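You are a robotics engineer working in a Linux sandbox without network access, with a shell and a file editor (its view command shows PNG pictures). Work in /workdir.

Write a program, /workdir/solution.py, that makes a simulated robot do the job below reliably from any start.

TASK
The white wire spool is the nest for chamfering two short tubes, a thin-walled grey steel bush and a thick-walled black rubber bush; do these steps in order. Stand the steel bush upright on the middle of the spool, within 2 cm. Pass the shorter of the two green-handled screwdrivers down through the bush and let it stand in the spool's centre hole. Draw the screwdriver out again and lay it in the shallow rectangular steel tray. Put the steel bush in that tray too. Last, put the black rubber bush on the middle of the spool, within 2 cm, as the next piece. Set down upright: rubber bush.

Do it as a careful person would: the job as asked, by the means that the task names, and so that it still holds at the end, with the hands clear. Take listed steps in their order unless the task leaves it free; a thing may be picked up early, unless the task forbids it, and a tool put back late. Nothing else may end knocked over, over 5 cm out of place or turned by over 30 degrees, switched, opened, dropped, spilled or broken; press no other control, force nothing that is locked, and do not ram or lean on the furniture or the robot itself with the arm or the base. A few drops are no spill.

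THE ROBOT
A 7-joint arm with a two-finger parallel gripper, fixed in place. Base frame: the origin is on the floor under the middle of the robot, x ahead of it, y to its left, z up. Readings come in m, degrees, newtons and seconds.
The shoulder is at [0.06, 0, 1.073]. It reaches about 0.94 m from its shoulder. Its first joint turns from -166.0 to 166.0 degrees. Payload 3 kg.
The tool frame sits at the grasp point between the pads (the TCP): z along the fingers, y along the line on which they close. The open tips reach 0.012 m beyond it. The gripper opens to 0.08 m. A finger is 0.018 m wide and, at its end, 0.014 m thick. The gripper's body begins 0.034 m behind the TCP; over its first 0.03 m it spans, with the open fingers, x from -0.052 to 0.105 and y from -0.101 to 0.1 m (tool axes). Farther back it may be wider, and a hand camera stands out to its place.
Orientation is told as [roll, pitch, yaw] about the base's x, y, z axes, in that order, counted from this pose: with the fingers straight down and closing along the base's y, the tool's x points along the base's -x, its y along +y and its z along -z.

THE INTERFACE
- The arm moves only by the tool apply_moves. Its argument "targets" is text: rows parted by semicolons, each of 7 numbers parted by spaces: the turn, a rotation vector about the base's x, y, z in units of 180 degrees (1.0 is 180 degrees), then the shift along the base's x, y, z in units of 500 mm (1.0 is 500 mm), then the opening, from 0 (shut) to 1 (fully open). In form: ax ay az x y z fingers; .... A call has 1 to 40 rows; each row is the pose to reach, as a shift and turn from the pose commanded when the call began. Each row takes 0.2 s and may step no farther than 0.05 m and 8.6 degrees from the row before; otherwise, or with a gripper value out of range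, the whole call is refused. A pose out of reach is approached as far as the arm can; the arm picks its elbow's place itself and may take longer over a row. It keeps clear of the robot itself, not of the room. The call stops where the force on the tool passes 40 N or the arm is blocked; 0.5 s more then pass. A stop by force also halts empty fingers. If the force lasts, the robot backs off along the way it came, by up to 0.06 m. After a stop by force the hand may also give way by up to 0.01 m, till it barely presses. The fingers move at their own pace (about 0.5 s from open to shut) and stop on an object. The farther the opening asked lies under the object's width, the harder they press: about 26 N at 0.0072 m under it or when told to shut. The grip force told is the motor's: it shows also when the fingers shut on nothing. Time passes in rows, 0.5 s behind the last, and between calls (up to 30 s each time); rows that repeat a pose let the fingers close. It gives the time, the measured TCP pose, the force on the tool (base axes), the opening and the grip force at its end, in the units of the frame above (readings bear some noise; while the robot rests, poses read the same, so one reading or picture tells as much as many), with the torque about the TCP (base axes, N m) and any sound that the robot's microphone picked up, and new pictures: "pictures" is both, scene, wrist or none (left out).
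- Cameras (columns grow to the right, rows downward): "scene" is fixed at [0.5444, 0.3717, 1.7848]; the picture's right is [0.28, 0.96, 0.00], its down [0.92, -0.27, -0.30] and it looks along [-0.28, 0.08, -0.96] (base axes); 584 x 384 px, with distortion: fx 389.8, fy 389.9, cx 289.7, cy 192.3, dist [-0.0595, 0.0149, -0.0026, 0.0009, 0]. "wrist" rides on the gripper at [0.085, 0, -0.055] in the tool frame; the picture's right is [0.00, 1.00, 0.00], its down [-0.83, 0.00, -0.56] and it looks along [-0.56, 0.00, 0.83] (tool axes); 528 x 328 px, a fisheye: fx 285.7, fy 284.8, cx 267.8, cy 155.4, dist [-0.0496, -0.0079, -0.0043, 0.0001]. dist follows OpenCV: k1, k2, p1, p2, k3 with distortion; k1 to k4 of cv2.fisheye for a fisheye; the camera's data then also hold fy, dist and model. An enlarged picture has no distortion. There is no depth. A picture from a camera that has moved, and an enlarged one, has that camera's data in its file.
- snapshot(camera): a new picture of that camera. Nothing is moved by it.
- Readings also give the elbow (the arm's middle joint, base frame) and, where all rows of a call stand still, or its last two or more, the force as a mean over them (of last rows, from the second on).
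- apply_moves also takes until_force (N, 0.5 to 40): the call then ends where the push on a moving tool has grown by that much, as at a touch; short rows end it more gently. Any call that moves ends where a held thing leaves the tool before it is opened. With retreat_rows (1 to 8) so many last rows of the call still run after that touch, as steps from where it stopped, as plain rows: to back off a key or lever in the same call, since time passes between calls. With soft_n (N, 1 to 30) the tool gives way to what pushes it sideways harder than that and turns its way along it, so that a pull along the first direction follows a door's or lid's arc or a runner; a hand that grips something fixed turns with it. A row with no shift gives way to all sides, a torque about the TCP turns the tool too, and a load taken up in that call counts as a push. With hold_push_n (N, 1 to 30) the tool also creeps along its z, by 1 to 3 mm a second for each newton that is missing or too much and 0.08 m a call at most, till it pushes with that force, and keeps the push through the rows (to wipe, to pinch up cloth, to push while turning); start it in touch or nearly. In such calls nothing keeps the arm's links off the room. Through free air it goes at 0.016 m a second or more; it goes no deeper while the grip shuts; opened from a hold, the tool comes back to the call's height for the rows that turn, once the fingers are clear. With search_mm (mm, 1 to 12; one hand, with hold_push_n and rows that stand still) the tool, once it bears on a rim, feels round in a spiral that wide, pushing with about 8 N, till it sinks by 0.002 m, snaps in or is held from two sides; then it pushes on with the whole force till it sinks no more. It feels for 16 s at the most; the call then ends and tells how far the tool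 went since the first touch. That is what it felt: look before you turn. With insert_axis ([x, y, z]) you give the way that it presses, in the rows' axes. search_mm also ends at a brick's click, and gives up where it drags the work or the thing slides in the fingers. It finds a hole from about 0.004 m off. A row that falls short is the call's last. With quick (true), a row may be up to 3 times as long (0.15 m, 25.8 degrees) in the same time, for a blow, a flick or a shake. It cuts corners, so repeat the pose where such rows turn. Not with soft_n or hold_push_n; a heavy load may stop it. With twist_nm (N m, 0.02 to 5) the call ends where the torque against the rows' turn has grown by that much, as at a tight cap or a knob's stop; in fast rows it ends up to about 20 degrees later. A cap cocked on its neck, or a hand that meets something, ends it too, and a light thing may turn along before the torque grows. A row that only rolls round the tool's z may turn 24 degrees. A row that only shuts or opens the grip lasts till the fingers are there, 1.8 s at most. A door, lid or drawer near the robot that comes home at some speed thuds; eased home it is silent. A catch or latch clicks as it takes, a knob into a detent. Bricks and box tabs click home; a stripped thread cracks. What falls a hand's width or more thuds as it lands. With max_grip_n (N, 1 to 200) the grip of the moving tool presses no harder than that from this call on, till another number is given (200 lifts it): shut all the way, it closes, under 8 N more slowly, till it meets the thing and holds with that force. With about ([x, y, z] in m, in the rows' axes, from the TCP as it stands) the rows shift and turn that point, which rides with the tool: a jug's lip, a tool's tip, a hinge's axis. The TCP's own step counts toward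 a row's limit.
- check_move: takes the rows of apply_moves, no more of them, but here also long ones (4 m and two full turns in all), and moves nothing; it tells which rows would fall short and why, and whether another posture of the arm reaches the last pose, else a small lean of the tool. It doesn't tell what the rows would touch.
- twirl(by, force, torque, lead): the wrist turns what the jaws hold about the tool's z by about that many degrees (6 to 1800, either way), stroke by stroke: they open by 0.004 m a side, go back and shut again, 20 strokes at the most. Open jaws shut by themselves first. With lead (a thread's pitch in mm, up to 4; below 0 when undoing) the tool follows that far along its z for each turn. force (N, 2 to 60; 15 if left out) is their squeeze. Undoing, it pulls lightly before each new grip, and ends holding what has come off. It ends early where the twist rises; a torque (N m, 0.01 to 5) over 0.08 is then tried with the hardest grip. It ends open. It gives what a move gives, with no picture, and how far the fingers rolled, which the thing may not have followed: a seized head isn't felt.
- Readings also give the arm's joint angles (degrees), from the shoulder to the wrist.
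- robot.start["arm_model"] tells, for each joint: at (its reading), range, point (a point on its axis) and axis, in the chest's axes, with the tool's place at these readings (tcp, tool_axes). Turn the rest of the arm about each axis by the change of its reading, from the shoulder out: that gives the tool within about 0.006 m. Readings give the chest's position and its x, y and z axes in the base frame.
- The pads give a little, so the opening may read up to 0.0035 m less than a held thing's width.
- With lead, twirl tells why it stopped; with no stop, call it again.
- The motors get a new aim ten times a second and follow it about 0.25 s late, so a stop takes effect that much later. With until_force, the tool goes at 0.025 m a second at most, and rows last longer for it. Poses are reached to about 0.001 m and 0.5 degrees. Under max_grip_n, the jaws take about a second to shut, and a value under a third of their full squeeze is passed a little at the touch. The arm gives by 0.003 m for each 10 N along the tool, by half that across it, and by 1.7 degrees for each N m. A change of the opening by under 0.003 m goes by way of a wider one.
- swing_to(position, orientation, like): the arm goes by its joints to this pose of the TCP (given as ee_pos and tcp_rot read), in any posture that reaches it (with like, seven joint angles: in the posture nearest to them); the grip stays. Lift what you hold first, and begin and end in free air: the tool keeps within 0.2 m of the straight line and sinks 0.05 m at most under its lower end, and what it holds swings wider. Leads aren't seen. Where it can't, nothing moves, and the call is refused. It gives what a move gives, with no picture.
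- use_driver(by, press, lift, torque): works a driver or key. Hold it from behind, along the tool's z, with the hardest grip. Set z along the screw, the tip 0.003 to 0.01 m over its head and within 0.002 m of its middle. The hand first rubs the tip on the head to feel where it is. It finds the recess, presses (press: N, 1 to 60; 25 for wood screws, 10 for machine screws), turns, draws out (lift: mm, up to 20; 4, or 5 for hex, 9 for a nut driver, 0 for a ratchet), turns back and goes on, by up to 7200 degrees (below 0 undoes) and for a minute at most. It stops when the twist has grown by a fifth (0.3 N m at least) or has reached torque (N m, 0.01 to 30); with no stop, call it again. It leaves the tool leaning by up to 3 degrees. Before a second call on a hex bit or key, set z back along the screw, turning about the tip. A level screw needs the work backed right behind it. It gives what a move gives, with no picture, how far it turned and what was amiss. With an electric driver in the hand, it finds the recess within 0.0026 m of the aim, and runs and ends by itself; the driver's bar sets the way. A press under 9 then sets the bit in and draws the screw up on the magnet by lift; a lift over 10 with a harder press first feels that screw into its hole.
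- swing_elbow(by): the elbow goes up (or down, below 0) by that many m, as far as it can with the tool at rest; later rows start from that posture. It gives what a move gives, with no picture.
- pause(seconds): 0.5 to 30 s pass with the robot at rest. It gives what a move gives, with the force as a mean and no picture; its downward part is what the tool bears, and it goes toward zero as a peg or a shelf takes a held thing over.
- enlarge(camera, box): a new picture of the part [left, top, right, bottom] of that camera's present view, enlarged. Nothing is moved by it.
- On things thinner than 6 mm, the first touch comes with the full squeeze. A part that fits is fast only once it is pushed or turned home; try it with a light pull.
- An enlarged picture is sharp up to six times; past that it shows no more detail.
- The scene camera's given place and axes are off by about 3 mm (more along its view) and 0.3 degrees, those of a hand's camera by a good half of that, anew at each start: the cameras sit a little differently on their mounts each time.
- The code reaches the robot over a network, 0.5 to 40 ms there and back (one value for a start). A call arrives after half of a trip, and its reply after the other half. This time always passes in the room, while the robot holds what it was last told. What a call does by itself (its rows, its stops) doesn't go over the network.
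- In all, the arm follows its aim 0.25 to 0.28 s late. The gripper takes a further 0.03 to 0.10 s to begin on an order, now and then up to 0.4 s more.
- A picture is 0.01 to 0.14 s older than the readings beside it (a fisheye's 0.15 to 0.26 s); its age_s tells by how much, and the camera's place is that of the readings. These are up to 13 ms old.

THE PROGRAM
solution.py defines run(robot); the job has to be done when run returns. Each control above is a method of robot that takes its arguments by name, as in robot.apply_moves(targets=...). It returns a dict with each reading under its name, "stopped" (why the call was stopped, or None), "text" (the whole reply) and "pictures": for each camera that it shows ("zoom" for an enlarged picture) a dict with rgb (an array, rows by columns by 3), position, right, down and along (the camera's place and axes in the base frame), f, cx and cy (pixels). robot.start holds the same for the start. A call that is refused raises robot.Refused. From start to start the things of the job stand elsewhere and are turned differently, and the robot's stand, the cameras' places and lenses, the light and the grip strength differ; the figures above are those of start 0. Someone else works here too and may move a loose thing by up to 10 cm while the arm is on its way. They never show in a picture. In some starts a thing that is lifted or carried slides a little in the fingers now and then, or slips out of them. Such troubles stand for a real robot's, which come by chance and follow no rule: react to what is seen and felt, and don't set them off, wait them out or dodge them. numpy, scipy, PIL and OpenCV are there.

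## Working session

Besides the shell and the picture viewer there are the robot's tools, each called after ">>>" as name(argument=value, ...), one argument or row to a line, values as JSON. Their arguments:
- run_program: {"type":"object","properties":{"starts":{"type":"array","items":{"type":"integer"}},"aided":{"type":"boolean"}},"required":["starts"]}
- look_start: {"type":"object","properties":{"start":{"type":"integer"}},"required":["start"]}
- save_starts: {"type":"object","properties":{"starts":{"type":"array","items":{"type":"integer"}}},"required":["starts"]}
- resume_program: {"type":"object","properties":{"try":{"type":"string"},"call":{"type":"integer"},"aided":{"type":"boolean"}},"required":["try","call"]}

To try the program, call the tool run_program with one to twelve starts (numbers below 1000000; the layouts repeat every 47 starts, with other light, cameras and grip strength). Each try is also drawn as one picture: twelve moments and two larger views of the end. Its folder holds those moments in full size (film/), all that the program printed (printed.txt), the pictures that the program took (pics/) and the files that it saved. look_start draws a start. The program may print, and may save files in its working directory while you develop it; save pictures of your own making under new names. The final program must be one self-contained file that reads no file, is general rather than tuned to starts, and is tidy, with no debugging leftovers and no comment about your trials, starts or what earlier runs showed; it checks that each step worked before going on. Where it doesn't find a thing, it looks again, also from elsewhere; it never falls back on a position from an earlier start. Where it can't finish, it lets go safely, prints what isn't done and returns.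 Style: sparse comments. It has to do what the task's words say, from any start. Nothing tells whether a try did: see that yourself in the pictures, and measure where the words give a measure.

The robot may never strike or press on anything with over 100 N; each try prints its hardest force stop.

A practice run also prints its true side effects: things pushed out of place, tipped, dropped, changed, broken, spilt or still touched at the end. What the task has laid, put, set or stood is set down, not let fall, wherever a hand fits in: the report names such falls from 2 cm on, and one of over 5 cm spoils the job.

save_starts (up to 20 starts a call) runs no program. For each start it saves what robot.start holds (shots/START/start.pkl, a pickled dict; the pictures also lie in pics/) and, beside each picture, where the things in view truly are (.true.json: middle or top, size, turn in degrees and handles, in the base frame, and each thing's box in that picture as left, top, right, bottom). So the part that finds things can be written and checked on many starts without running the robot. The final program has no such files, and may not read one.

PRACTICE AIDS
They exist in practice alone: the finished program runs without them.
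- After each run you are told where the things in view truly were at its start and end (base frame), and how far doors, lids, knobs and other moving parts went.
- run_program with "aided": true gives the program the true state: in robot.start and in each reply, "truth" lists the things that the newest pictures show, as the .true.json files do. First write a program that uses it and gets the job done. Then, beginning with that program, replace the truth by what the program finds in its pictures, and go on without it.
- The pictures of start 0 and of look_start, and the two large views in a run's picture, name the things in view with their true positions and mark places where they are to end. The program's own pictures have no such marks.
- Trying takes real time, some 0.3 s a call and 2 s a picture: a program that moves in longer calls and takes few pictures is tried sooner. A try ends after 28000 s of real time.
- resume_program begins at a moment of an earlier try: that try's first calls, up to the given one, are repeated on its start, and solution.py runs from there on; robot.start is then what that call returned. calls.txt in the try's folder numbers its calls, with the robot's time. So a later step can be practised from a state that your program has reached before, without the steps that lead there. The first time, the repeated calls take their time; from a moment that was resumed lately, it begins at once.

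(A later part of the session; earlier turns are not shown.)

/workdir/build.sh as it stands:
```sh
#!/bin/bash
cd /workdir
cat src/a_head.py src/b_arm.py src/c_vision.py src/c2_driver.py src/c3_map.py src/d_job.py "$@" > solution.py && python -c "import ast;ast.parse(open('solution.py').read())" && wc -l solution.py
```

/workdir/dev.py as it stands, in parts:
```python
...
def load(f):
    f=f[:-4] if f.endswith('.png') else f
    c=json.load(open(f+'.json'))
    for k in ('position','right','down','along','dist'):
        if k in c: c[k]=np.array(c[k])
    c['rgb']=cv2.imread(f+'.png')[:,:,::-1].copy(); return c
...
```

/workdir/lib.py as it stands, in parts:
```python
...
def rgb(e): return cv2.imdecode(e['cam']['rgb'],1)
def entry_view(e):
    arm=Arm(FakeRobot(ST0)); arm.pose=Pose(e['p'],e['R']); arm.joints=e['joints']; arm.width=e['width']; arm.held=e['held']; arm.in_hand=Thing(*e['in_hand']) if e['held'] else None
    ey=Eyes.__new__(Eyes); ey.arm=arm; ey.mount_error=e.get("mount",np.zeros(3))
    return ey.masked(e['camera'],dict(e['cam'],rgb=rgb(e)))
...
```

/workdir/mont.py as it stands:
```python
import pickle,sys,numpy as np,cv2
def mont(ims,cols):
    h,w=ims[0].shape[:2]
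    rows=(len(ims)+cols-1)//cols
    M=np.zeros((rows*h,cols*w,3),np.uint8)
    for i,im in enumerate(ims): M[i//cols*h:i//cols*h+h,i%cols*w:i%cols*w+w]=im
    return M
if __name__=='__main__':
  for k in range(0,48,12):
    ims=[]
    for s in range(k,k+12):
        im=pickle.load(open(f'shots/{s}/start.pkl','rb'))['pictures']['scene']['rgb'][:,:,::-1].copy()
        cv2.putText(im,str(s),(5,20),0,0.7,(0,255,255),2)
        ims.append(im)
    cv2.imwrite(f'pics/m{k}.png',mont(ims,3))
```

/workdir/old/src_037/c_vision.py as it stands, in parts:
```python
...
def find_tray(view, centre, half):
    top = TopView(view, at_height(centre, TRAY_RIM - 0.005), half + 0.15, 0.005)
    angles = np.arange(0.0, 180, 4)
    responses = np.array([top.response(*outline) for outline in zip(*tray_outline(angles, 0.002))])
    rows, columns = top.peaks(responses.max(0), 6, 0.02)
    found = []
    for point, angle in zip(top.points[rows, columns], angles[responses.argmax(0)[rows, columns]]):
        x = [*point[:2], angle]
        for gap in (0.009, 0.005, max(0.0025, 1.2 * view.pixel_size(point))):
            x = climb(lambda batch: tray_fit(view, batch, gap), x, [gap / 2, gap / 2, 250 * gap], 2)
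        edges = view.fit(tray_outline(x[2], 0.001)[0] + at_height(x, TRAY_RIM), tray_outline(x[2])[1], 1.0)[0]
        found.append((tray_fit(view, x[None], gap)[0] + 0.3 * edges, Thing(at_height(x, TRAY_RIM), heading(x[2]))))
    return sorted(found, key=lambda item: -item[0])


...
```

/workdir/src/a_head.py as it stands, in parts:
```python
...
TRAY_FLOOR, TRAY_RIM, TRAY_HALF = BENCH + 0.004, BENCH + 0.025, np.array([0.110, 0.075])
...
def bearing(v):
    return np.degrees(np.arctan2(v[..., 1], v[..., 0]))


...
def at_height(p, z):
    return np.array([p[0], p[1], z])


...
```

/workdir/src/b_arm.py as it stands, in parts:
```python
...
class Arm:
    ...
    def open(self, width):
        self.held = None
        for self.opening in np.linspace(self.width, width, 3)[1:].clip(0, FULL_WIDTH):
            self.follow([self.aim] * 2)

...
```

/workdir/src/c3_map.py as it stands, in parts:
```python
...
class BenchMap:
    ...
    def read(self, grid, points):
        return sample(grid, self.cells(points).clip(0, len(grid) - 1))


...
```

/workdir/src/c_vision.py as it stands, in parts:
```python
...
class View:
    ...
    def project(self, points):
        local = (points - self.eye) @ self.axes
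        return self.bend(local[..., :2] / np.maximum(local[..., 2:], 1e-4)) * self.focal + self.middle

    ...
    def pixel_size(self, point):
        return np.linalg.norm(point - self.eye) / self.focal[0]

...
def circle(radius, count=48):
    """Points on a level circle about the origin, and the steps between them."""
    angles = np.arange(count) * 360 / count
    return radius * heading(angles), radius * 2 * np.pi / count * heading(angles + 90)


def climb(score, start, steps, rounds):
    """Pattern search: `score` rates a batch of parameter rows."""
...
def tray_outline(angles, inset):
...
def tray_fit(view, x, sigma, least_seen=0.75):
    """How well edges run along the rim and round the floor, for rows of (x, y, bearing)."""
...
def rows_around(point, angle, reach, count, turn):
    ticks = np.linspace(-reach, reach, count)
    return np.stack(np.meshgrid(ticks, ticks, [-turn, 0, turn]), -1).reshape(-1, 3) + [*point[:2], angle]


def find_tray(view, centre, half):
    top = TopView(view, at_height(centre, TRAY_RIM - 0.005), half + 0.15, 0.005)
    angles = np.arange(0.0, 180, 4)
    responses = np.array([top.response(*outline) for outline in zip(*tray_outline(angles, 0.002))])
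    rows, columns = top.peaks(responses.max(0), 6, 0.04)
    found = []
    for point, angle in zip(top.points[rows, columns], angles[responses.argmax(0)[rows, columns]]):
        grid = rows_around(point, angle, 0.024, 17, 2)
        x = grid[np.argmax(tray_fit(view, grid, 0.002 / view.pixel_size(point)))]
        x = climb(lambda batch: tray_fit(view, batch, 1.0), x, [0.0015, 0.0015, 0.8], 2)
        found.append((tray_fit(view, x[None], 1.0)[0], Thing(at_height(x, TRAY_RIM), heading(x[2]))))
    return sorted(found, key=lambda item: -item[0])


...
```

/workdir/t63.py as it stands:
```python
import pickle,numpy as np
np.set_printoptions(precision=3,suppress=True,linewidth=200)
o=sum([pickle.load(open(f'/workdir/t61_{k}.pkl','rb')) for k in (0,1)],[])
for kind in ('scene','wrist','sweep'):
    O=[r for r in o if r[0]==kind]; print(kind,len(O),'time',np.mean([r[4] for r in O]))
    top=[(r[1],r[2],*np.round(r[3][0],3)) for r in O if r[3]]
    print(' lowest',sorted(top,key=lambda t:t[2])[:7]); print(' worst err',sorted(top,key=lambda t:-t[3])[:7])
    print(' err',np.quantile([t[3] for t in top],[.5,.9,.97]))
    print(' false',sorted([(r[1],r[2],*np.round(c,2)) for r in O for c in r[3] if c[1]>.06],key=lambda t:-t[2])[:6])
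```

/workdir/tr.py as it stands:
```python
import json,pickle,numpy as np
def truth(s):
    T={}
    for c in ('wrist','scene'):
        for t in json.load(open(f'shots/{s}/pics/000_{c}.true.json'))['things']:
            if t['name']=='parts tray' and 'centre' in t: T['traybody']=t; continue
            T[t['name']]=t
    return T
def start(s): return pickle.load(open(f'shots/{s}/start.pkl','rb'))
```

```bash
cd /workdir && python chk.py 039; grep -h -E "find tray|still tray|find_tray|search" runs/039_*/log.txt | cut -c1-150; cat chk.py | head -40
```

```text
039_start355 steel off 1.4 tilt 0, tip z 0.759 | rubber off 1.0 tilt 0 steel tilt 0 | picks 5 drags 0 search 0 miss 0 CHECK 0
039_start361 steel off 0.0 tilt 0, tip z 0.759 | rubber off 1.0 tilt 0 steel tilt 0 | picks 5 drags 0 search 1 miss 0 CHECK 0
039_start368 steel off 1.0 tilt 0, tip z 0.759 | rubber off 2.2 tilt 0 steel tilt 0 | picks 8 drags 0 search 0 miss 1 CHECK 0
039_start371 steel off 1.4 tilt 1, tip z 0.760 | rubber off 2.2 tilt 1 steel tilt 0 | picks 5 drags 0 search 0 miss 0 CHECK 0
   0.0     find_tray ['0.74', '0.31', '0.30']
   0.0   find tray #-1 True [0.473 0.647 0.785] [-1.    0.07  0.  ] [-8.5 -0.5] tilt None None
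 103.1     find_tray ['0.48', '0.30', '0.26']
 103.1   find tray #16 True [0.484 0.658 0.785] [-1.    0.08  0.  ] [ 2.5 10.5] tilt 0 [0.76, 0.785]
 146.6   still tray False
 149.3     find_tray ['0.59', '0.23', '0.22']
 149.3   find tray #21 True [0.482 0.648 0.785] [-1.    0.07  0.  ] [0.2 1. ] tilt 0 [0.76, 0.785]
 152.6   still tray True
 185.7   still tray True
 240.6     find_tray ['0.68', '0.22', '0.20']
 240.6   find tray #36 True [0.482 0.647 0.785] [-1.    0.07  0.  ] [-0.3 -0.5] tilt 0 [0.76, 0.785]
   0.0     find_tray ['0.52', '0.52', '0.35']
   0.0   find tray #-1 True [0.486 0.692 0.785] [-0.9   0.44  0.  ] [-0.1 -2.5] tilt 0 [0.76, 0.785]
   0.0 search [] (12s)
 124.7     find_tray ['0.58', '0.34', '0.27']
 124.7   find tray #18 True [0.486 0.693 0.785] [-0.9   0.43  0.  ] [-0.3 -1.8] tilt 0 [0.76, 0.785]
 161.4   still tray True
 197.2   still tray True
 248.1     find_tray ['0.63', '0.30', '0.30']
 248.1   find tray #36 True [0.486 0.693 0.785] [-0.9   0.43  0.  ] [-0.1 -2. ] tilt 0 [0.76, 0.785]
   0.0     find_tray ['0.54', '0.37', '0.36']
   0.0   find tray #-1 True [0.583 0.627 0.785] [-0.8  0.6  0. ] [ 2.4 -3.8] tilt None None
 196.3     find_tray ['0.71', '0.43', '0.27']
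 196.3   find tray #31 True [0.58  0.632 0.785] [-0.8  0.6  0. ] [-1.1  1.5] tilt 0 [0.76, 0.785]
 221.7   still tray True
 258.7   still tray True
 332.3     find_tray ['0.55', '0.29', '0.28']
 332.3   find tray #55 True [0.577 0.627 0.785] [-0.8   0.59  0.  ] [-4.3 -4.3] tilt 0 [0.76, 0.785]
   0.0     find_tray ['0.67', '0.43', '0.41']
   0.0   find tray #-1 True [0.808 0.122 0.785] [1.   0.06 0.  ] [-7.5  1.2] tilt None None
  99.9     find_tray ['0.78', '0.35', '0.33']
  99.9   find tray #16 True [0.817 0.121 0.785] [1.   0.06 0.  ] [ 0.7 -0.3] tilt 0 [0.76, 0.785]
 140.8   still tray True
 172.8   still tray True
 222.7     find_tray ['0.76', '0.36', '0.36']
 222.7   find tray #34 True [0.818 0.12  0.785] [1.   0.06 0.  ] [ 1.7 -1. ] tilt 0 [0.76, 0.785]
# condensed verdicts from aided logs
from lib import *
import os,re
for d in sorted(glob.glob(f'runs/{sys.argv[1]}_*'),key=lambda d:int(d.split('start')[1])):
    if not os.path.exists(d+'/log.pkl'): print(d,'no log'); continue
    L=pickle.load(open(d+'/log.pkl','rb')); txt=open(d+'/log.txt').read(); last={}; stood=None
    for e in L:
        T={n:true_of(e,n) for n in ('spool','steel','rubber','driver')}
        if e['zoom']: continue
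        last.update({n:t for n,t in T.items() if t})
        if T['driver'] and T['steel'] and T['spool'] and not e['held'] and T['driver']['foot_top_z'][1]>.87 and T['driver']['foot_top_z'][0]<.77 and stood is None:
            stood='steel off %.1f tilt %d, tip z %.3f'%(1e3*level_distance(np.array(T['steel']['centre']),np.array(T['spool']['centre'])),T['steel']['tilt'],T['driver']['foot_top_z'][0])
    r=last.get('rubber'); 
    print(d[5:],stood,'| rubber off %.1f tilt %d steel tilt %d'%(1e3*level_distance(np.array(r['centre']),np.array(last['spool']['centre'])),r['tilt'],last['steel']['tilt']),'| picks',len(re.findall(r'\d pick ',txt)),'drags',txt.count('DRAG'),'search',txt.count(' search '),'miss',len(re.findall(r'find \w+ #\d+ False',txt)),'CHECK',txt.count('CHECK'))
```

```bash
cd /workdir && cat > t66.py <<'EOF'
from lib import *
def tru(e):
    t=[t for t in e['truth'] if t['name']=='parts tray'][-1]
    c=t.get('top',t.get('centre')); return np.array([c[0],c[1],t.get('yaw',t.get('turn'))],float)
D={(d[0],d[1]):d[3] for d in pickle.load(open('t53.pkl','rb'))}
cases=[('039_start355',16),('039_start368',55),('018_start35',55),('021_start285',63),('029_start295',66),('012_start11',41),('020_start27',57),('012_start25',40)]
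ims=[]
for r,i in cases:
    en=D.get((r,i)) or pickle.load(open(f'runs/{r}/log.pkl','rb'))[i]
    v=entry_view(en); x=tru(en); sc,t=find_tray(v,en['things']['tray'][0],.16)[0]
    x1=climb(lambda b:tray_fit(v,b,1.0),x,[.001,.001,.5],2)
    print(r,i,'found %.2f'%sc,(t.centre[:2]-x[:2])*1e3,'| from truth %.2f'%tray_fit(v,x1[None],1.0)[0],(x1-x)[:2]*1e3)
    im=cv2.resize(v.rgb.astype(np.uint8)[:,:,::-1],None,fx=1.5,fy=1.5)
    for xx,c in ((x,(0,255,0)),(np.array([*t.centre[:2],bearing(t.axis)]),(0,0,255))):
        for ins,z in ((.002,TRAY_RIM),(.0065,TRAY_FLOOR)):
            for uv in v.project(tray_outline(xx[2],ins)[0]+at_height(xx,z))[::2]: cv2.circle(im,tuple(int(a) for a in (uv+.5)*1.5),1,c,-1)
    ims.append(im[:400,130:660])
cv2.imwrite('pics/a.png',np.vstack([np.hstack(ims[:3]),np.hstack(ims[3:6])]))
EOF
python t66.py
```

```text
039_start355 16 found 0.48 [ 2.486 10.536] | from truth 0.65 [1.5 0. ]
039_start368 55 found 0.55 [-4.338 -4.288] | from truth 0.54 [-0.5  1. ]
018_start35 55 found 0.66 [ 0.189 -0.567] | from truth 0.67 [ 0. -1.]
021_start285 63 found 0.57 [-6.725 -1.875] | from truth 0.57 [-0.5 -1. ]
029_start295 66 found 0.59 [-1.834  0.363] | from truth 0.61 [-0.5  0. ]
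012_start11 41 found 0.53 [-3.43  -5.602] | from truth 0.55 [ 1.  -0.5]
020_start27 57 found 0.61 [6.855 2.15 ] | from truth 0.64 [1. 0.]
012_start25 40 found 0.57 [-1.346 -2.269] | from truth 0.54 [ 1.5 -0.5]
```

View /workdir/pics/a.png

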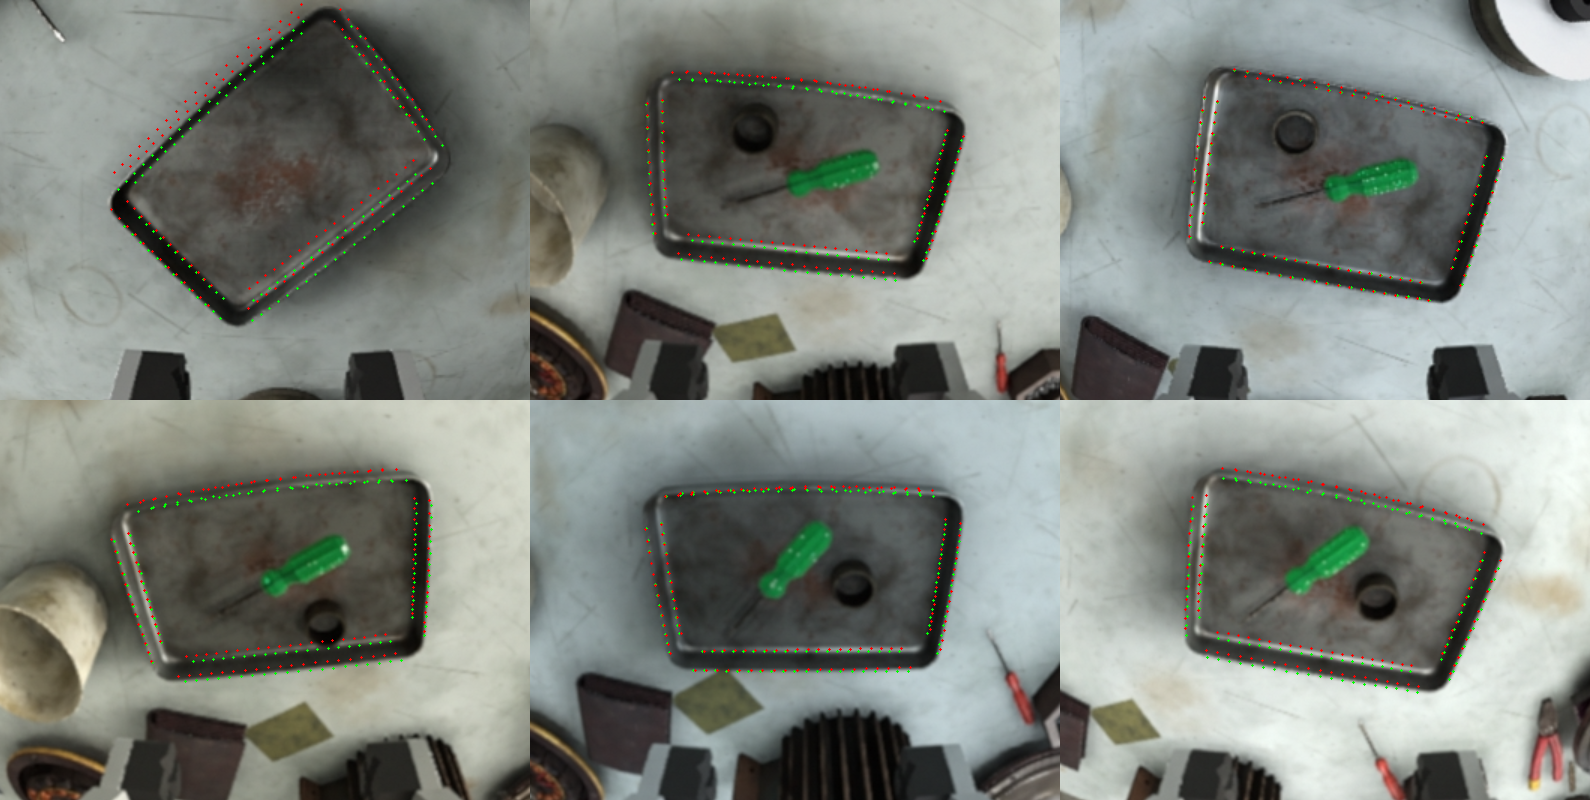

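```bash
cd /workdir && python - <<'EOF'
p='src/c_vision.py'; s=open(p).read()
s=s.replace('''        grid = rows_around(point, angle, 0.024, 17, 2)
        x = grid[np.argmax(tray_fit(view, grid, 0.002 / view.pixel_size(point)))]
        x = climb(lambda batch: tray_fit(view, batch, 1.0), x, [0.0015, 0.0015, 0.8], 2)
''','''        x = [*point[:2], angle]
        for reach, turn, sigma in ((0.024, 2, 0.002 / view.pixel_size(point)), (0.012, 0.8, 1.0)):
            grid = rows_around(x, x[2], reach, 17, turn)
            x = grid[np.argmax(tray_fit(view, grid, sigma))]
        x = climb(lambda batch: tray_fit(view, batch, 1.0), x, [0.0007, 0.0007, 0.4], 1)
''')
open(p,'w').write(s)
EOF
python t66.py; (python t62.py 0 & python t62.py 1; wait); python t63.py | sed 's/np.float64//g' | cut -c1-330
```

```text
039_start355 16 found 0.65 [1.686 0.036] | from truth 0.65 [1.5 0. ]
039_start368 55 found 0.54 [-0.588  0.962] | from truth 0.54 [-0.5  1. ]
018_start35 55 found 0.66 [ 0.189 -0.617] | from truth 0.67 [ 0. -1.]
021_start285 63 found 0.60 [-2.975 -1.825] | from truth 0.57 [-0.5 -1. ]
029_start295 66 found 0.50 [-3.334  0.313] | from truth 0.61 [-0.5  0. ]
012_start11 41 found 0.56 [-1.18  -3.352] | from truth 0.55 [ 1.  -0.5]
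020_start27 57 found 0.64 [ 0.855 -0.1  ] | from truth 0.64 [1. 0.]
012_start25 40 found 0.59 [-4.346 -4.519] | from truth 0.54 [ 1.5 -0.5]
scene 170 time 1.590699535257676
 lowest [(367, 0, (0.274), (0.709)), (313, 0, (0.337), (0.523)), (335, 0, (0.511), (0.002)), (326, 0, (0.513), (0.006)), (29, 0, (0.518), (0.013)), (44, 0, (0.521), (0.011)), (338, 0, (0.521), (0.005))]
 worst err [(367, 0, (0.274), (0.709)), (313, 0, (0.337), (0.523)), (26, 0, (0.558), (0.014)), (285, 0, (0.552), (0.014)), (36, 0, (0.647), (0.013)), (29, 0, (0.518), (0.013)), (45, 0, (0.703), (0.013))]
 err [0.005 0.01  0.013]
 false [(111, 0, (0.39), (0.66)), (6, 0, (0.37), (0.68)), (26, 0, (0.37), (0.85)), (3, 0, (0.37), (0.79)), (350, 0, (0.37), (0.62)), (3, 0, (0.36), (0.58))]
wrist 228 time 0.7833283031195925
 lowest [('029_start30', 68, (0.538), (0.001)), ('016_start3', 37, (0.542), (0.002)), ('017_start26', 62, (0.544), (0.002)), ('011_start15', 49, (0.547), (0.001)), ('011_start15', 51, (0.552), (0.001)), ('011_start31', 36, (0.554), (0.002)), ('020_start27', 75, (0.555), (0.002))]
 worst err [('012_start25', 40, (0.595), (0.006)), ('018_start34', 70, (0.641), (0.005)), ('010_start17', 65, (0.64), (0.005)), ('010_start31', 84, (0.645), (0.004)), ('010_start31', 114, (0.66), (0.004)), ('011_start38', 25, (0.577), (0.004)), ('015_start24', 37, (0.669), (0.004))]
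 err [0.002 0.003 0.004]
 false [('018_start37', 26, (0.42), (0.07)), ('021_start283', 20, (0.39), (0.06)), ('029_start11', 17, (0.38), (0.14)), ('011_start17', 17, (0.37), (0.14)), ('012_start6', 35, (0.37), (0.15)), ('017_start16', 35, (0.37), (0.15))]
sweep 16 time 0.8136838525533676
 lowest [('035_start355', 11, (0.24), (0.345)), ('035_start355', 10, (0.247), (0.673)), ('036_start355', 11, (0.247), (0.343)), ('036_start355', 10, (0.249), (0.533)), ('035_start355', 7, (0.256), (0.562)), ('036_start355', 7, (0.261), (0.557)), ('035_start355', 5, (0.262), (0.451))]
 worst err [('035_start355', 9, (0.293), (0.903)), ('036_start355', 9, (0.312), (0.868)), ('035_start355', 10, (0.247), (0.673)), ('036_start355', 8, (0.415), (0.665)), ('035_start355', 8, (0.402), (0.663)), ('035_start355', 7, (0.256), (0.562)), ('036_start355', 7, (0.261), (0.557))]
 err [0.52  0.77  0.887]
 false [('036_start355', 8, (0.42), (0.66)), ('035_start355', 8, (0.4), (0.66)), ('035_start355', 4, (0.33), (0.42)), ('036_start355', 4, (0.33), (0.42)), ('036_start355', 9, (0.31), (0.87)), ('035_start355', 9, (0.29), (0.9))]
```

```bash
cd /workdir && ./build.sh && cp solution.py old/final_040.py && cp -r src old/src_040 && cat > tidy.py <<'EOF'
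import ast,re,collections
s=open('solution.py').read(); t=ast.parse(s)
print('long lines',[i+1 for i,l in enumerate(s.split('\n')) if len(l)>120])
names=collections.Counter(re.findall(r'[A-Za-z_]\w*',s))
defs=[n.name for n in ast.walk(t) if isinstance(n,(ast.FunctionDef,ast.ClassDef))]
defs+=[x.id for n in t.body if isinstance(n,ast.Assign) for tg in n.targets for x in ast.walk(tg) if isinstance(x,ast.Name)]
print('unused',[d for d in defs if names[d]<2])
for f in ast.walk(t):
    if isinstance(f,ast.FunctionDef):
        st={n.id for n in ast.walk(f) if isinstance(n,ast.Name) and isinstance(n.ctx,ast.Store)}|{a.arg for a in f.args.args}
        ld={n.id for n in ast.walk(f) if isinstance(n,ast.Name) and isinstance(n.ctx,ast.Load)}
        u=[x for x in st-ld if not x.startswith('_') and x!='self']
        if u: print(f.name,u)
print('dev words',re.findall(r'truth|pickle|imwrite|debug',s))
EOF
python tidy.py
```

```text
1906 solution.py
long lines []
unused []
dev words []
```

>>> run_program(
  starts=[377,378,379,380,381,382,383,384,385,386,387,388],
)

```text
start 377: the program ran to its end; ended at 243 s after 181 calls; force stops 0; side effects: none; picture: runs/040_start377/film.png
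truly, at the start (base frame, m): steel bush middle [0.634, 0.164, 0.77], turned -46.0 degrees; winding wire spool middle [0.517, 0.212, 0.788], turned 0.0 degrees; short screwdriver middle [0.532, 0.475, 0.77], turned 116.0 degrees; parts tray top [0.781, 0.119, 0.764], turned 2.0 degrees; hard rubber bush middle [0.407, 0.016, 0.773], turned 24.0 degrees; winding wire middle [0.532, 0.278, 0.77]
truly, at the end (base frame, m): steel bush middle [0.71, 0.117, 0.774], turned -44.0 degrees; winding wire spool middle [0.517, 0.212, 0.788], turned 0.0 degrees; short screwdriver middle [0.807, 0.122, 0.774], turned 2.0 degrees; parts tray top [0.781, 0.119, 0.764], turned 2.0 degrees; hard rubber bush middle [0.516, 0.213, 0.829], turned 24.0 degrees; parts tray middle [0.781, 0.119, 0.772], turned 2.0 degrees; winding wire middle [0.532, 0.278, 0.77]; slot insulating paper middle [0.95, -0.012, 0.76], its own corners [[0.996, -0.027, 0.76], [0.955, 0.036, 0.76], [0.904, 0.003, 0.76], [0.945, -0.059, 0.76]], 100% lying open; finned motor housing middle [1.042, 0.115, 0.827], turned 90.0 degrees; thin screwdriver middle [0.921, 0.276, 0.766], turned -143.0 degrees; plastic tub middle [0.8, -0.21, 0.803], turned 90.0 degrees; hexagonal pot middle [0.943, 0.365, 0.78], turned 96.0 degrees; leather wallet middle [0.978, -0.112, 0.774], turned 76.0 degrees; combination pliers handle middle [0.869, 0.458, 0.767], turned to 0.0 degrees (shut 0.0, open 32.0); grey fan top cover middle [0.758, 0.522, 0.833], turned 130.0 degrees; combination pliers middle [0.851, 0.464, 0.767], turned -144.0 degrees
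truly, parts that move: combination pliers handle turns from 0 (shut) to 32 (open) degrees: 0 at the start, 0 to 0 on the way, 0 at the end; tare key slides from 0 (shut) to 2 (open) mm: -0 at the start, -0 to -0 on the way, -0 at the end

start 378: the program ran to its end; ended at 292 s after 204 calls; force stops 0; side effects: none; picture: runs/040_start378/film.png
truly, at the start (base frame, m): steel bush middle [0.214, 0.63, 0.77], turned 165.0 degrees; winding wire spool middle [0.33, 0.53, 0.787], turned -78.0 degrees; short screwdriver middle [0.043, 0.788, 0.77], turned -48.0 degrees; parts tray top [0.417, 0.72, 0.764], turned -44.0 degrees; hard rubber bush middle [0.569, 0.313, 0.773], turned -126.0 degrees
truly, at the end (base frame, m): steel bush middle [0.392, 0.692, 0.774], turned 165.0 degrees; winding wire spool middle [0.33, 0.53, 0.787], turned -78.0 degrees; short screwdriver middle [0.419, 0.72, 0.774], turned 135.0 degrees; parts tray top [0.417, 0.72, 0.764], turned -44.0 degrees; hard rubber bush middle [0.329, 0.529, 0.828], turned -91.0 degrees; parts tray middle [0.417, 0.72, 0.772], turned -44.0 degrees; winding wire middle [0.292, 0.661, 0.775]; slot insulating paper middle [0.645, 0.769, 0.76], its own corners [[0.688, 0.791, 0.76], [0.614, 0.806, 0.76], [0.602, 0.748, 0.76], [0.675, 0.732, 0.76]], 100% lying open; finned motor housing middle [0.62, 0.924, 0.827], turned 135.0 degrees; thin screwdriver middle [0.421, 0.952, 0.766], turned -98.0 degrees; plastic tub middle [0.679, 0.523, 0.803], turned 135.0 degrees; leather wallet middle [0.736, 0.718, 0.774], turned 121.0 degrees; hexagonal pot middle [0.373, 1.031, 0.78], turned 141.0 degrees; combination pliers handle middle [0.256, 1.044, 0.767], turned to 0.0 degrees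 (shut 0.0, open 32.0); grey fan top cover middle [0.132, 1.011, 0.833], turned 175.0 degrees
truly, parts that move: combination pliers handle turns from 0 (shut) to 32 (open) degrees: 0 at the start, 0 to 0 on the way, 0 at the end

start 379: the program ran to its end; ended at 262 s after 179 calls; force stops 0; side effects: none; picture: runs/040_start379/film.png
truly, at the start (base frame, m): steel bush middle [0.572, 0.555, 0.77], turned 160.0 degrees; winding wire spool middle [0.45, 0.02, 0.788], turned 64.0 degrees; short screwdriver middle [0.445, 0.489, 0.77], turned -23.0 degrees; parts tray top [0.774, 0.077, 0.764], turned -83.0 degrees; hard rubber bush middle [0.621, 0.048, 0.773], turned 1.0 degrees
truly, at the end (base frame, m): steel bush middle [0.766, 0.152, 0.774], turned -45.0 degrees; winding wire spool middle [0.45, 0.02, 0.788], turned 64.0 degrees; short screwdriver middle [0.775, 0.055, 0.774], turned -83.0 degrees; parts tray top [0.774, 0.077, 0.764], turned -83.0 degrees; parts tray middle [0.774, 0.077, 0.772], turned -83.0 degrees; slot insulating paper middle [0.95, 0.088, 0.76], its own corners [[0.996, 0.073, 0.76], [0.955, 0.136, 0.76], [0.904, 0.103, 0.76], [0.945, 0.04, 0.76]], 100% lying open; finned motor housing middle [1.042, 0.215, 0.827], turned 90.0 degrees; plastic tub middle [0.8, -0.11, 0.803], turned 90.0 degrees; leather wallet middle [0.978, -0.012, 0.774], turned 76.0 degrees; winding wire middle [0.5, -0.015, 0.767]; thin screwdriver middle [0.921, 0.376, 0.766], turned -143.0 degrees; hexagonal pot middle [0.943, 0.465, 0.78], turned 96.0 degrees
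truly, parts that move: combination pliers handle turns from 0 (shut) to 32 (open) degrees: 0 at the start, 0 to 0 on the way, 0 at the end

start 380: the program ran to its end; ended at 273 s after 201 calls; force stops 0; side effects: none; picture: runs/040_start380/film.png
truly, at the start (base frame, m): steel bush middle [0.221, 0.693, 0.77], turned 141.0 degrees; winding wire spool middle [0.39, 0.495, 0.787], turned -156.0 degrees; short screwdriver middle [0.322, 0.658, 0.77], turned 52.0 degrees; parts tray top [0.573, 0.663, 0.764], turned 35.0 degrees; hard rubber bush middle [0.492, 0.346, 0.773], turned -18.0 degrees
truly, at the end (base frame, m): steel bush middle [0.567, 0.613, 0.774], turned 24.0 degrees; winding wire spool middle [0.39, 0.495, 0.787], turned -156.0 degrees; short screwdriver middle [0.574, 0.664, 0.774], turned 37.0 degrees; parts tray top [0.573, 0.663, 0.764], turned 35.0 degrees; hard rubber bush middle [0.391, 0.495, 0.828], turned -2.0 degrees; winding wire middle [0.441, 0.591, 0.777]; parts tray middle [0.573, 0.663, 0.772], turned 35.0 degrees; plastic tub middle [0.75, 0.523, 0.803], turned 135.0 degrees; slot insulating paper middle [0.716, 0.769, 0.76], its own corners [[0.758, 0.791, 0.76], [0.685, 0.806, 0.76], [0.673, 0.748, 0.76], [0.746, 0.732, 0.76]], 100% lying open; leather wallet middle [0.806, 0.718, 0.774], turned 121.0 degrees; finned motor housing middle [0.691, 0.924, 0.827], turned 135.0 degrees
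truly, parts that move: combination pliers handle turns from 0 (shut) to 32 (open) degrees: 0 at the start, 0 to 0 on the way, 0 at the end
the short screwdriver slipped out of the fingers; trying again

start 381: the program ran to its end; ended at 244 s after 181 calls; force stops 0; side effects: none; picture: runs/040_start381/film.png
truly, at the start (base frame, m): steel bush middle [0.109, 0.662, 0.77], turned 158.0 degrees; winding wire spool middle [0.328, 0.615, 0.787], turned 165.0 degrees; short screwdriver middle [-0.003, 0.714, 0.77], turned -159.0 degrees; parts tray top [0.521, 0.675, 0.764], turned -53.0 degrees; hard rubber bush middle [0.461, 0.52, 0.773], turned 95.0 degrees
truly, at the end (base frame, m): steel bush middle [0.515, 0.623, 0.774], turned -165.0 degrees; winding wire spool middle [0.328, 0.615, 0.787], turned 165.0 degrees; short screwdriver middle [0.522, 0.673, 0.774], turned -3.0 degrees; parts tray top [0.521, 0.675, 0.764], turned -53.0 degrees; hard rubber bush middle [0.328, 0.616, 0.828], turned 94.0 degrees; parts tray middle [0.521, 0.675, 0.772], turned -53.0 degrees; winding wire middle [0.41, 0.673, 0.78]; plastic tub middle [0.679, 0.523, 0.803], turned 135.0 degrees; slot insulating paper middle [0.645, 0.769, 0.76], its own corners [[0.688, 0.791, 0.76], [0.614, 0.806, 0.76], [0.602, 0.748, 0.76], [0.675, 0.732, 0.76]], 100% lying open; leather wallet middle [0.736, 0.718, 0.774], turned 121.0 degrees; finned motor housing middle [0.62, 0.924, 0.827], turned 135.0 degrees; thin screwdriver middle [0.421, 0.952, 0.766], turned -98.0 degrees; burnt fan stator middle [0.905, 0.665, 0.837], turned 155.0 degrees; burnt fan bottom cover middle [0.905, 0.665, 0.778], turned 155.0 degrees
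truly, parts that move: combination pliers handle turns from 0 (shut) to 32 (open) degrees: 0 at the start, 0 to 0 on the way, 0 at the end; tare key slides from 0 (shut) to 2 (open) mm: -0 at the start, -0 to -0 on the way, -0 at the end

start 382: the program ran to its end; ended at 374 s after 262 calls; force stops 0; side effects: none; picture: runs/040_start382/film.png
truly, at the start (base frame, m): steel bush middle [0.303, 0.552, 0.77], turned -35.0 degrees; winding wire spool middle [0.257, 0.445, 0.787], turned -168.0 degrees; short screwdriver middle [0.215, 0.607, 0.77], turned 78.0 degrees; parts tray top [0.539, 0.629, 0.764], turned 47.0 degrees; hard rubber bush middle [0.472, 0.22, 0.773], turned -156.0 degrees; winding wire middle [0.32, 0.529, 0.78]
truly, at the end (base frame, m): steel bush middle [0.542, 0.578, 0.774], turned -108.0 degrees; winding wire spool middle [0.257, 0.445, 0.787], turned -168.0 degrees; short screwdriver middle [0.541, 0.629, 0.774], turned 47.0 degrees; parts tray top [0.539, 0.629, 0.764], turned 47.0 degrees; hard rubber bush middle [0.258, 0.445, 0.828], turned -111.0 degrees; parts tray middle [0.539, 0.629, 0.772], turned 47.0 degrees; winding wire middle [0.306, 0.535, 0.777]; plastic tub middle [0.75, 0.453, 0.803], turned 135.0 degrees; slot insulating paper middle [0.716, 0.699, 0.76], its own corners [[0.758, 0.72, 0.76], [0.685, 0.736, 0.76], [0.673, 0.677, 0.76], [0.746, 0.662, 0.76]], 100% lying open; finned motor housing middle [0.691, 0.853, 0.827], turned 135.0 degrees; leather wallet middle [0.806, 0.647, 0.774], turned 121.0 degrees; thin screwdriver middle [0.491, 0.882, 0.766], turned -98.0 degrees
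truly, parts that move: combination pliers handle turns from 0 (shut) to 32 (open) degrees: 0 at the start, 0 to 0 on the way, 0 at the end

start 383: the program ran to its end; ended at 367 s after 280 calls; force stops 4, the hardest at 40 N; side effects: none; picture: runs/040_start383/film.png
truly, at the start (base frame, m): steel bush middle [0.141, 0.788, 0.77], turned 64.0 degrees; winding wire spool middle [0.376, 0.506, 0.787], turned -29.0 degrees; short screwdriver middle [0.185, 0.536, 0.77], turned -34.0 degrees; parts tray top [0.557, 0.615, 0.764], turned 99.0 degrees; hard rubber bush middle [0.566, 0.358, 0.773], turned -155.0 degrees; winding wire middle [0.272, 0.488, 0.762]
truly, at the end (base frame, m): steel bush middle [0.515, 0.647, 0.774], turned -20.0 degrees; winding wire spool middle [0.376, 0.506, 0.787], turned -29.0 degrees; short screwdriver middle [0.559, 0.617, 0.774], turned 74.0 degrees; parts tray top [0.557, 0.615, 0.764], turned 99.0 degrees; hard rubber bush middle [0.376, 0.507, 0.828], turned -132.0 degrees; parts tray middle [0.557, 0.615, 0.772], turned 99.0 degrees; slot insulating paper middle [0.751, 0.734, 0.76], its own corners [[0.794, 0.756, 0.76], [0.72, 0.771, 0.76], [0.708, 0.712, 0.76], [0.781, 0.697, 0.76]], 100% lying open; finned motor housing middle [0.726, 0.888, 0.827], turned 135.0 degrees; winding wire middle [0.272, 0.488, 0.762]; plastic tub middle [0.785, 0.488, 0.803], turned 135.0 degrees; thin screwdriver middle [0.527, 0.917, 0.766], turned -98.0 degrees; leather wallet middle [0.842, 0.683, 0.774], turned 121.0 degrees; hexagonal pot middle [0.479, 0.996, 0.78], turned 141.0 degrees
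truly, parts that move: combination pliers handle turns from 0 (shut) to 32 (open) degrees: 0 at the start, 0 to 0 on the way, 0 at the end
the short screwdriver slipped out of the fingers; trying again
the rubber bush slipped out of the fingers; trying again
the arm was stopped on its way; trying again

start 384: the program ran to its end; ended at 238 s after 185 calls; force stops 0; side effects: none; picture: runs/040_start384/film.png
truly, at the start (base frame, m): steel bush middle [0.246, 0.666, 0.77], turned -42.0 degrees; winding wire spool middle [0.282, 0.493, 0.787], turned -150.0 degrees; short screwdriver middle [0.012, 0.583, 0.77], turned -18.0 degrees; parts tray top [0.522, 0.457, 0.764], turned 40.0 degrees; hard rubber bush middle [0.575, 0.322, 0.773], turned -51.0 degrees
truly, at the end (base frame, m): steel bush middle [0.518, 0.406, 0.774], turned 176.0 degrees; winding wire spool middle [0.282, 0.493, 0.787], turned -150.0 degrees; short screwdriver middle [0.522, 0.459, 0.774], turned 39.0 degrees; parts tray top [0.522, 0.457, 0.764], turned 40.0 degrees; hard rubber bush middle [0.282, 0.492, 0.828], turned -20.0 degrees; parts tray middle [0.522, 0.457, 0.772], turned 40.0 degrees; plastic tub middle [0.714, 0.417, 0.803], turned 135.0 degrees; winding wire middle [0.325, 0.595, 0.776]; slot insulating paper middle [0.68, 0.663, 0.76], its own corners [[0.723, 0.685, 0.76], [0.65, 0.7, 0.76], [0.637, 0.642, 0.76], [0.711, 0.626, 0.76]], 100% lying open; leather wallet middle [0.771, 0.612, 0.774], turned 121.0 degrees
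truly, parts that move: combination pliers handle turns from 0 (shut) to 32 (open) degrees: 0 at the start, 0 to 0 on the way, 0 at the end; tare key slides from 0 (shut) to 2 (open) mm: -0 at the start, -0 to -0 on the way, -0 at the end

start 385: the program ran to its end; ended at 258 s after 204 calls; force stops 0; side effects: none; picture: runs/040_start385/film.png
truly, at the start (base frame, m): steel bush middle [0.676, 0.49, 0.77], turned -95.0 degrees; winding wire spool middle [0.656, 0.069, 0.787], turned -175.0 degrees; short screwdriver middle [0.515, 0.585, 0.77], turned 69.0 degrees; parts tray top [0.756, 0.274, 0.764], turned 33.0 degrees; hard rubber bush middle [0.55, 0.137, 0.773], turned 118.0 degrees
truly, at the end (base frame, m): steel bush middle [0.747, 0.221, 0.774], turned -166.0 degrees; winding wire spool middle [0.656, 0.069, 0.787], turned -175.0 degrees; short screwdriver middle [0.756, 0.273, 0.774], turned 8.0 degrees; parts tray top [0.756, 0.274, 0.764], turned 33.0 degrees; hard rubber bush middle [0.656, 0.067, 0.828], turned 105.0 degrees; winding wire middle [0.74, 0.142, 0.778]; parts tray middle [0.756, 0.274, 0.772], turned 33.0 degrees; slot insulating paper middle [1.05, 0.088, 0.76], its own corners [[1.096, 0.073, 0.76], [1.055, 0.136, 0.76], [1.004, 0.103, 0.76], [1.045, 0.041, 0.76]], 100% lying open; plastic tub middle [0.9, -0.11, 0.803], turned 90.0 degrees; thin screwdriver middle [1.021, 0.376, 0.766], turned -143.0 degrees; finned motor housing middle [1.142, 0.215, 0.827], turned 90.0 degrees; hexagonal pot middle [1.043, 0.465, 0.78], turned 96.0 degrees; grey fan top cover middle [0.858, 0.622, 0.833], turned 130.0 degrees
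truly, parts that move: combination pliers handle turns from 0 (shut) to 32 (open) degrees: 0 at the start, 0 to 0 on the way, 0 at the end; tare key slides from 0 (shut) to 2 (open) mm: -0 at the start, -0 to -0 on the way, -0 at the end
the screwdriver did not go through the bush into the hole; trying again

start 386: the program ran to its end; ended at 271 s after 192 calls; force stops 0; side effects: none; picture: runs/040_start386/film.png
truly, at the start (base frame, m): steel bush middle [0.237, 0.689, 0.77], turned -155.0 degrees; winding wire spool middle [0.261, 0.518, 0.787], turned -56.0 degrees; short screwdriver middle [0.217, 0.759, 0.77], turned -128.0 degrees; parts tray top [0.566, 0.636, 0.764], turned 135.0 degrees; hard rubber bush middle [0.461, 0.499, 0.773], turned -7.0 degrees; winding wire middle [0.16, 0.55, 0.76]
truly, at the end (base frame, m): steel bush middle [0.563, 0.585, 0.774], turned 95.0 degrees; winding wire spool middle [0.261, 0.518, 0.787], turned -56.0 degrees; short screwdriver middle [0.583, 0.621, 0.774], turned -20.0 degrees; parts tray top [0.566, 0.636, 0.764], turned 135.0 degrees; hard rubber bush middle [0.261, 0.519, 0.828], turned 18.0 degrees; parts tray middle [0.566, 0.636, 0.772], turned 135.0 degrees; plastic tub middle [0.75, 0.523, 0.803], turned 135.0 degrees; slot insulating paper middle [0.716, 0.769, 0.76], its own corners [[0.758, 0.791, 0.76], [0.685, 0.806, 0.76], [0.673, 0.748, 0.76], [0.746, 0.732, 0.76]], 100% lying open; leather wallet middle [0.806, 0.718, 0.774], turned 121.0 degrees; finned motor housing middle [0.691, 0.924, 0.827], turned 135.0 degrees
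truly, parts that move: combination pliers handle turns from 0 (shut) to 32 (open) degrees: 0 at the start, 0 to 0 on the way, 0 at the end

start 387: the program ran to its end; ended at 245 s after 178 calls; force stops 0; side effects: none; picture: runs/040_start387/film.png
truly, at the start (base frame, m): steel bush middle [0.221, 0.626, 0.77], turned -25.0 degrees; winding wire spool middle [0.349, 0.416, 0.787], turned -43.0 degrees; short screwdriver middle [0.344, 0.563, 0.77], turned -36.0 degrees; parts tray top [0.428, 0.739, 0.764], turned 138.0 degrees; hard rubber bush middle [0.445, 0.474, 0.773], turned 101.0 degrees; winding wire middle [0.245, 0.426, 0.755]
truly, at the end (base frame, m): steel bush middle [0.48, 0.743, 0.774], turned 145.0 degrees; winding wire spool middle [0.349, 0.416, 0.787], turned -43.0 degrees; short screwdriver middle [0.391, 0.736, 0.774], turned 139.0 degrees; parts tray top [0.428, 0.739, 0.764], turned 138.0 degrees; parts tray middle [0.428, 0.739, 0.772], turned 138.0 degrees; slot insulating paper middle [0.716, 0.769, 0.76], its own corners [[0.758, 0.791, 0.76], [0.685, 0.806, 0.76], [0.673, 0.748, 0.76], [0.746, 0.732, 0.76]], 100% lying open; finned motor housing middle [0.691, 0.924, 0.827], turned 135.0 degrees; thin screwdriver middle [0.491, 0.952, 0.766], turned -98.0 degrees; hexagonal pot middle [0.444, 1.031, 0.78], turned 141.0 degrees; plastic tub middle [0.75, 0.523, 0.803], turned 135.0 degrees; leather wallet middle [0.806, 0.718, 0.774], turned 121.0 degrees; combination pliers handle middle [0.327, 1.044, 0.767], turned to 0.0 degrees (shut 0.0, open 32.0); grey fan top cover middle [0.202, 1.011, 0.833], turned 175.0 degrees; combination pliers middle [0.309, 1.036, 0.767], turned -99.0 degrees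; grey fan stator middle [0.202, 1.011, 0.853], turned 175.0 degrees; grey fan bottom cover middle [0.202, 1.011, 0.794], turned 175.0 degrees
truly, parts that move: combination pliers handle turns from 0 (shut) to 32 (open) degrees: 0 at the start, 0 to 0 on the way, 0 at the end

start 388: the program ran to its end; ended at 229 s after 169 calls; force stops 0; side effects: none; picture: runs/040_start388/film.png
truly, at the start (base frame, m): steel bush middle [0.247, 0.579, 0.77], turned -50.0 degrees; winding wire spool middle [0.32, 0.424, 0.787], turned 1.0 degrees; short screwdriver middle [0.211, 0.677, 0.77], turned -24.0 degrees; parts tray top [0.602, 0.58, 0.764], turned -35.0 degrees; hard rubber bush middle [0.544, 0.381, 0.773], turned -120.0 degrees; winding wire middle [0.239, 0.357, 0.757]
truly, at the end (base frame, m): steel bush middle [0.614, 0.527, 0.774], turned -160.0 degrees; winding wire spool middle [0.32, 0.424, 0.787], turned 1.0 degrees; short screwdriver middle [0.606, 0.58, 0.774], turned -10.0 degrees; parts tray top [0.602, 0.58, 0.764], turned -35.0 degrees; hard rubber bush middle [0.32, 0.422, 0.828], turned -90.0 degrees; parts tray middle [0.602, 0.58, 0.772], turned -35.0 degrees; plastic tub middle [0.75, 0.453, 0.803], turned 135.0 degrees; slot insulating paper middle [0.716, 0.699, 0.76], its own corners [[0.758, 0.72, 0.76], [0.685, 0.736, 0.76], [0.673, 0.677, 0.76], [0.746, 0.662, 0.76]], 100% lying open; leather wallet middle [0.806, 0.647, 0.774], turned 121.0 degrees; finned motor housing middle [0.691, 0.853, 0.827], turned 135.0 degrees; burnt fan stator middle [0.976, 0.594, 0.837], turned 155.0 degrees; burnt fan bottom cover middle [0.976, 0.594, 0.778], turned 155.0 degrees; rewound fan stator middle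 [0.955, 0.318, 0.837], turned -155.0 degrees
truly, parts that move: combination pliers handle turns from 0 (shut) to 32 (open) degrees: 0 at the start, 0 to 0 on the way, 0 at the end; tare key slides from 0 (shut) to 2 (open) mm: -0 at the start, -0 to -0 on the way, -0 at the end
```

```bash
cd /workdir && cmp solution.py old/final_040.py && echo same; cat runs/040_start383/printed.txt; awk '$2>225{printf "%s:%s:%s ", $1,$2,substr($4,1,4)}' runs/040_start383/calls.txt; echo; ls runs/040_start383/pics | grep png | sort -n | tail -32 | tr '\n' ' '
```

```text
same
the short screwdriver slipped out of the fingers; trying again
the rubber bush slipped out of the fingers; trying again
the arm was stopped on its way; trying again
166:226.5:appl 167:228.2:appl 168:228.3:chec 169:231.3:appl 170:233.0:appl 171:234.2:appl 172:235.3:appl 173:235.4:chec 174:237.1:appl 175:237.1:snap 176:237.2:enla 177:237.5:enla 178:237.9:chec 179:239.4:appl 180:239.4:snap 181:239.5:enla 182:240.0:chec 183:241.7:appl 184:241.7:snap 185:243.9:chec 186:248.6:appl 187:248.6:snap 188:248.7:enla 189:251.4:chec 190:253.2:appl 191:254.1:appl 192:255.2:appl 193:257.1:appl 194:259.1:appl 195:260.1:appl 196:260.7:appl 197:262.4:appl 198:262.6:chec 199:264.9:appl 200:264.9:snap 201:267.1:chec 202:269.6:appl 203:269.6:snap 204:269.7:enla 205:272.4:chec 206:273.9:appl 207:274.9:appl 208:276.8:appl 209:278.8:appl 210:279.8:appl 211:282.3:appl 212:283.9:chec 213:285.6:appl 214:285.6:snap 215:285.7:enla 216:288.5:chec 217:290.2:appl 218:291.1:appl 219:292.0:appl 220:292.9:appl 221:294.8:appl 222:296.9:appl 223:297.9:appl 224:300.4:appl 225:302.4:chec 226:304.1:appl 227:304.1:snap 228:304.2:enla 229:306.9:chec 230:308.6:appl 231:309.5:appl 232:310.4:appl 233:311.4:appl 234:312.3:appl 235:314.2:appl 236:316.2:appl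 237:318.3:appl 238:320.8:appl 239:322.7:chec 240:324.2:appl 241:324.2:snap 242:324.3:enla 243:324.6:enla 244:325.3:chec 245:329.6:appl 246:329.6:snap 247:330.8:appl 248:331.7:appl 249:332.6:appl 250:335.2:appl 251:336.3:appl 252:337.8:appl 253:339.5:appl 254:339.6:chec 255:341.9:appl 256:341.9:snap 257:343.1:appl 258:344.8:appl 259:347.3:appl 260:348.2:appl 261:349.3:appl 262:350.2:appl 263:351.9:appl 264:352.1:chec 265:354.0:appl 266:354.0:snap 267:354.2:enla 268:354.6:chec 269:358.2:appl 270:358.2:snap 271:359.1:chec 272:361.3:appl 273:361.3:snap 274:361.5:chec 275:363.2:appl 276:363.2:snap 277:363.3:enla 278:365.0:appl 279:365.9:appl 280:367.5:appl 
166_wrist.png 178_wrist.png 179_zoom.png 183_wrist.png 184_zoom.png 187_wrist.png 203_wrist.png 204_zoom.png 205_zoom.png 208_wrist.png 209_zoom.png 213_wrist.png 216_wrist.png 217_zoom.png 230_wrist.png 234_wrist.png 235_zoom.png 246_wrist.png 247_zoom.png 260_wrist.png 261_zoom.png 275_wrist.png 276_zoom.png 277_zoom.png 280_wrist.png 291_wrist.png 302_wrist.png 303_zoom.png 306_wrist.png 309_wrist.png 312_wrist.png 313_zoom.png 
```

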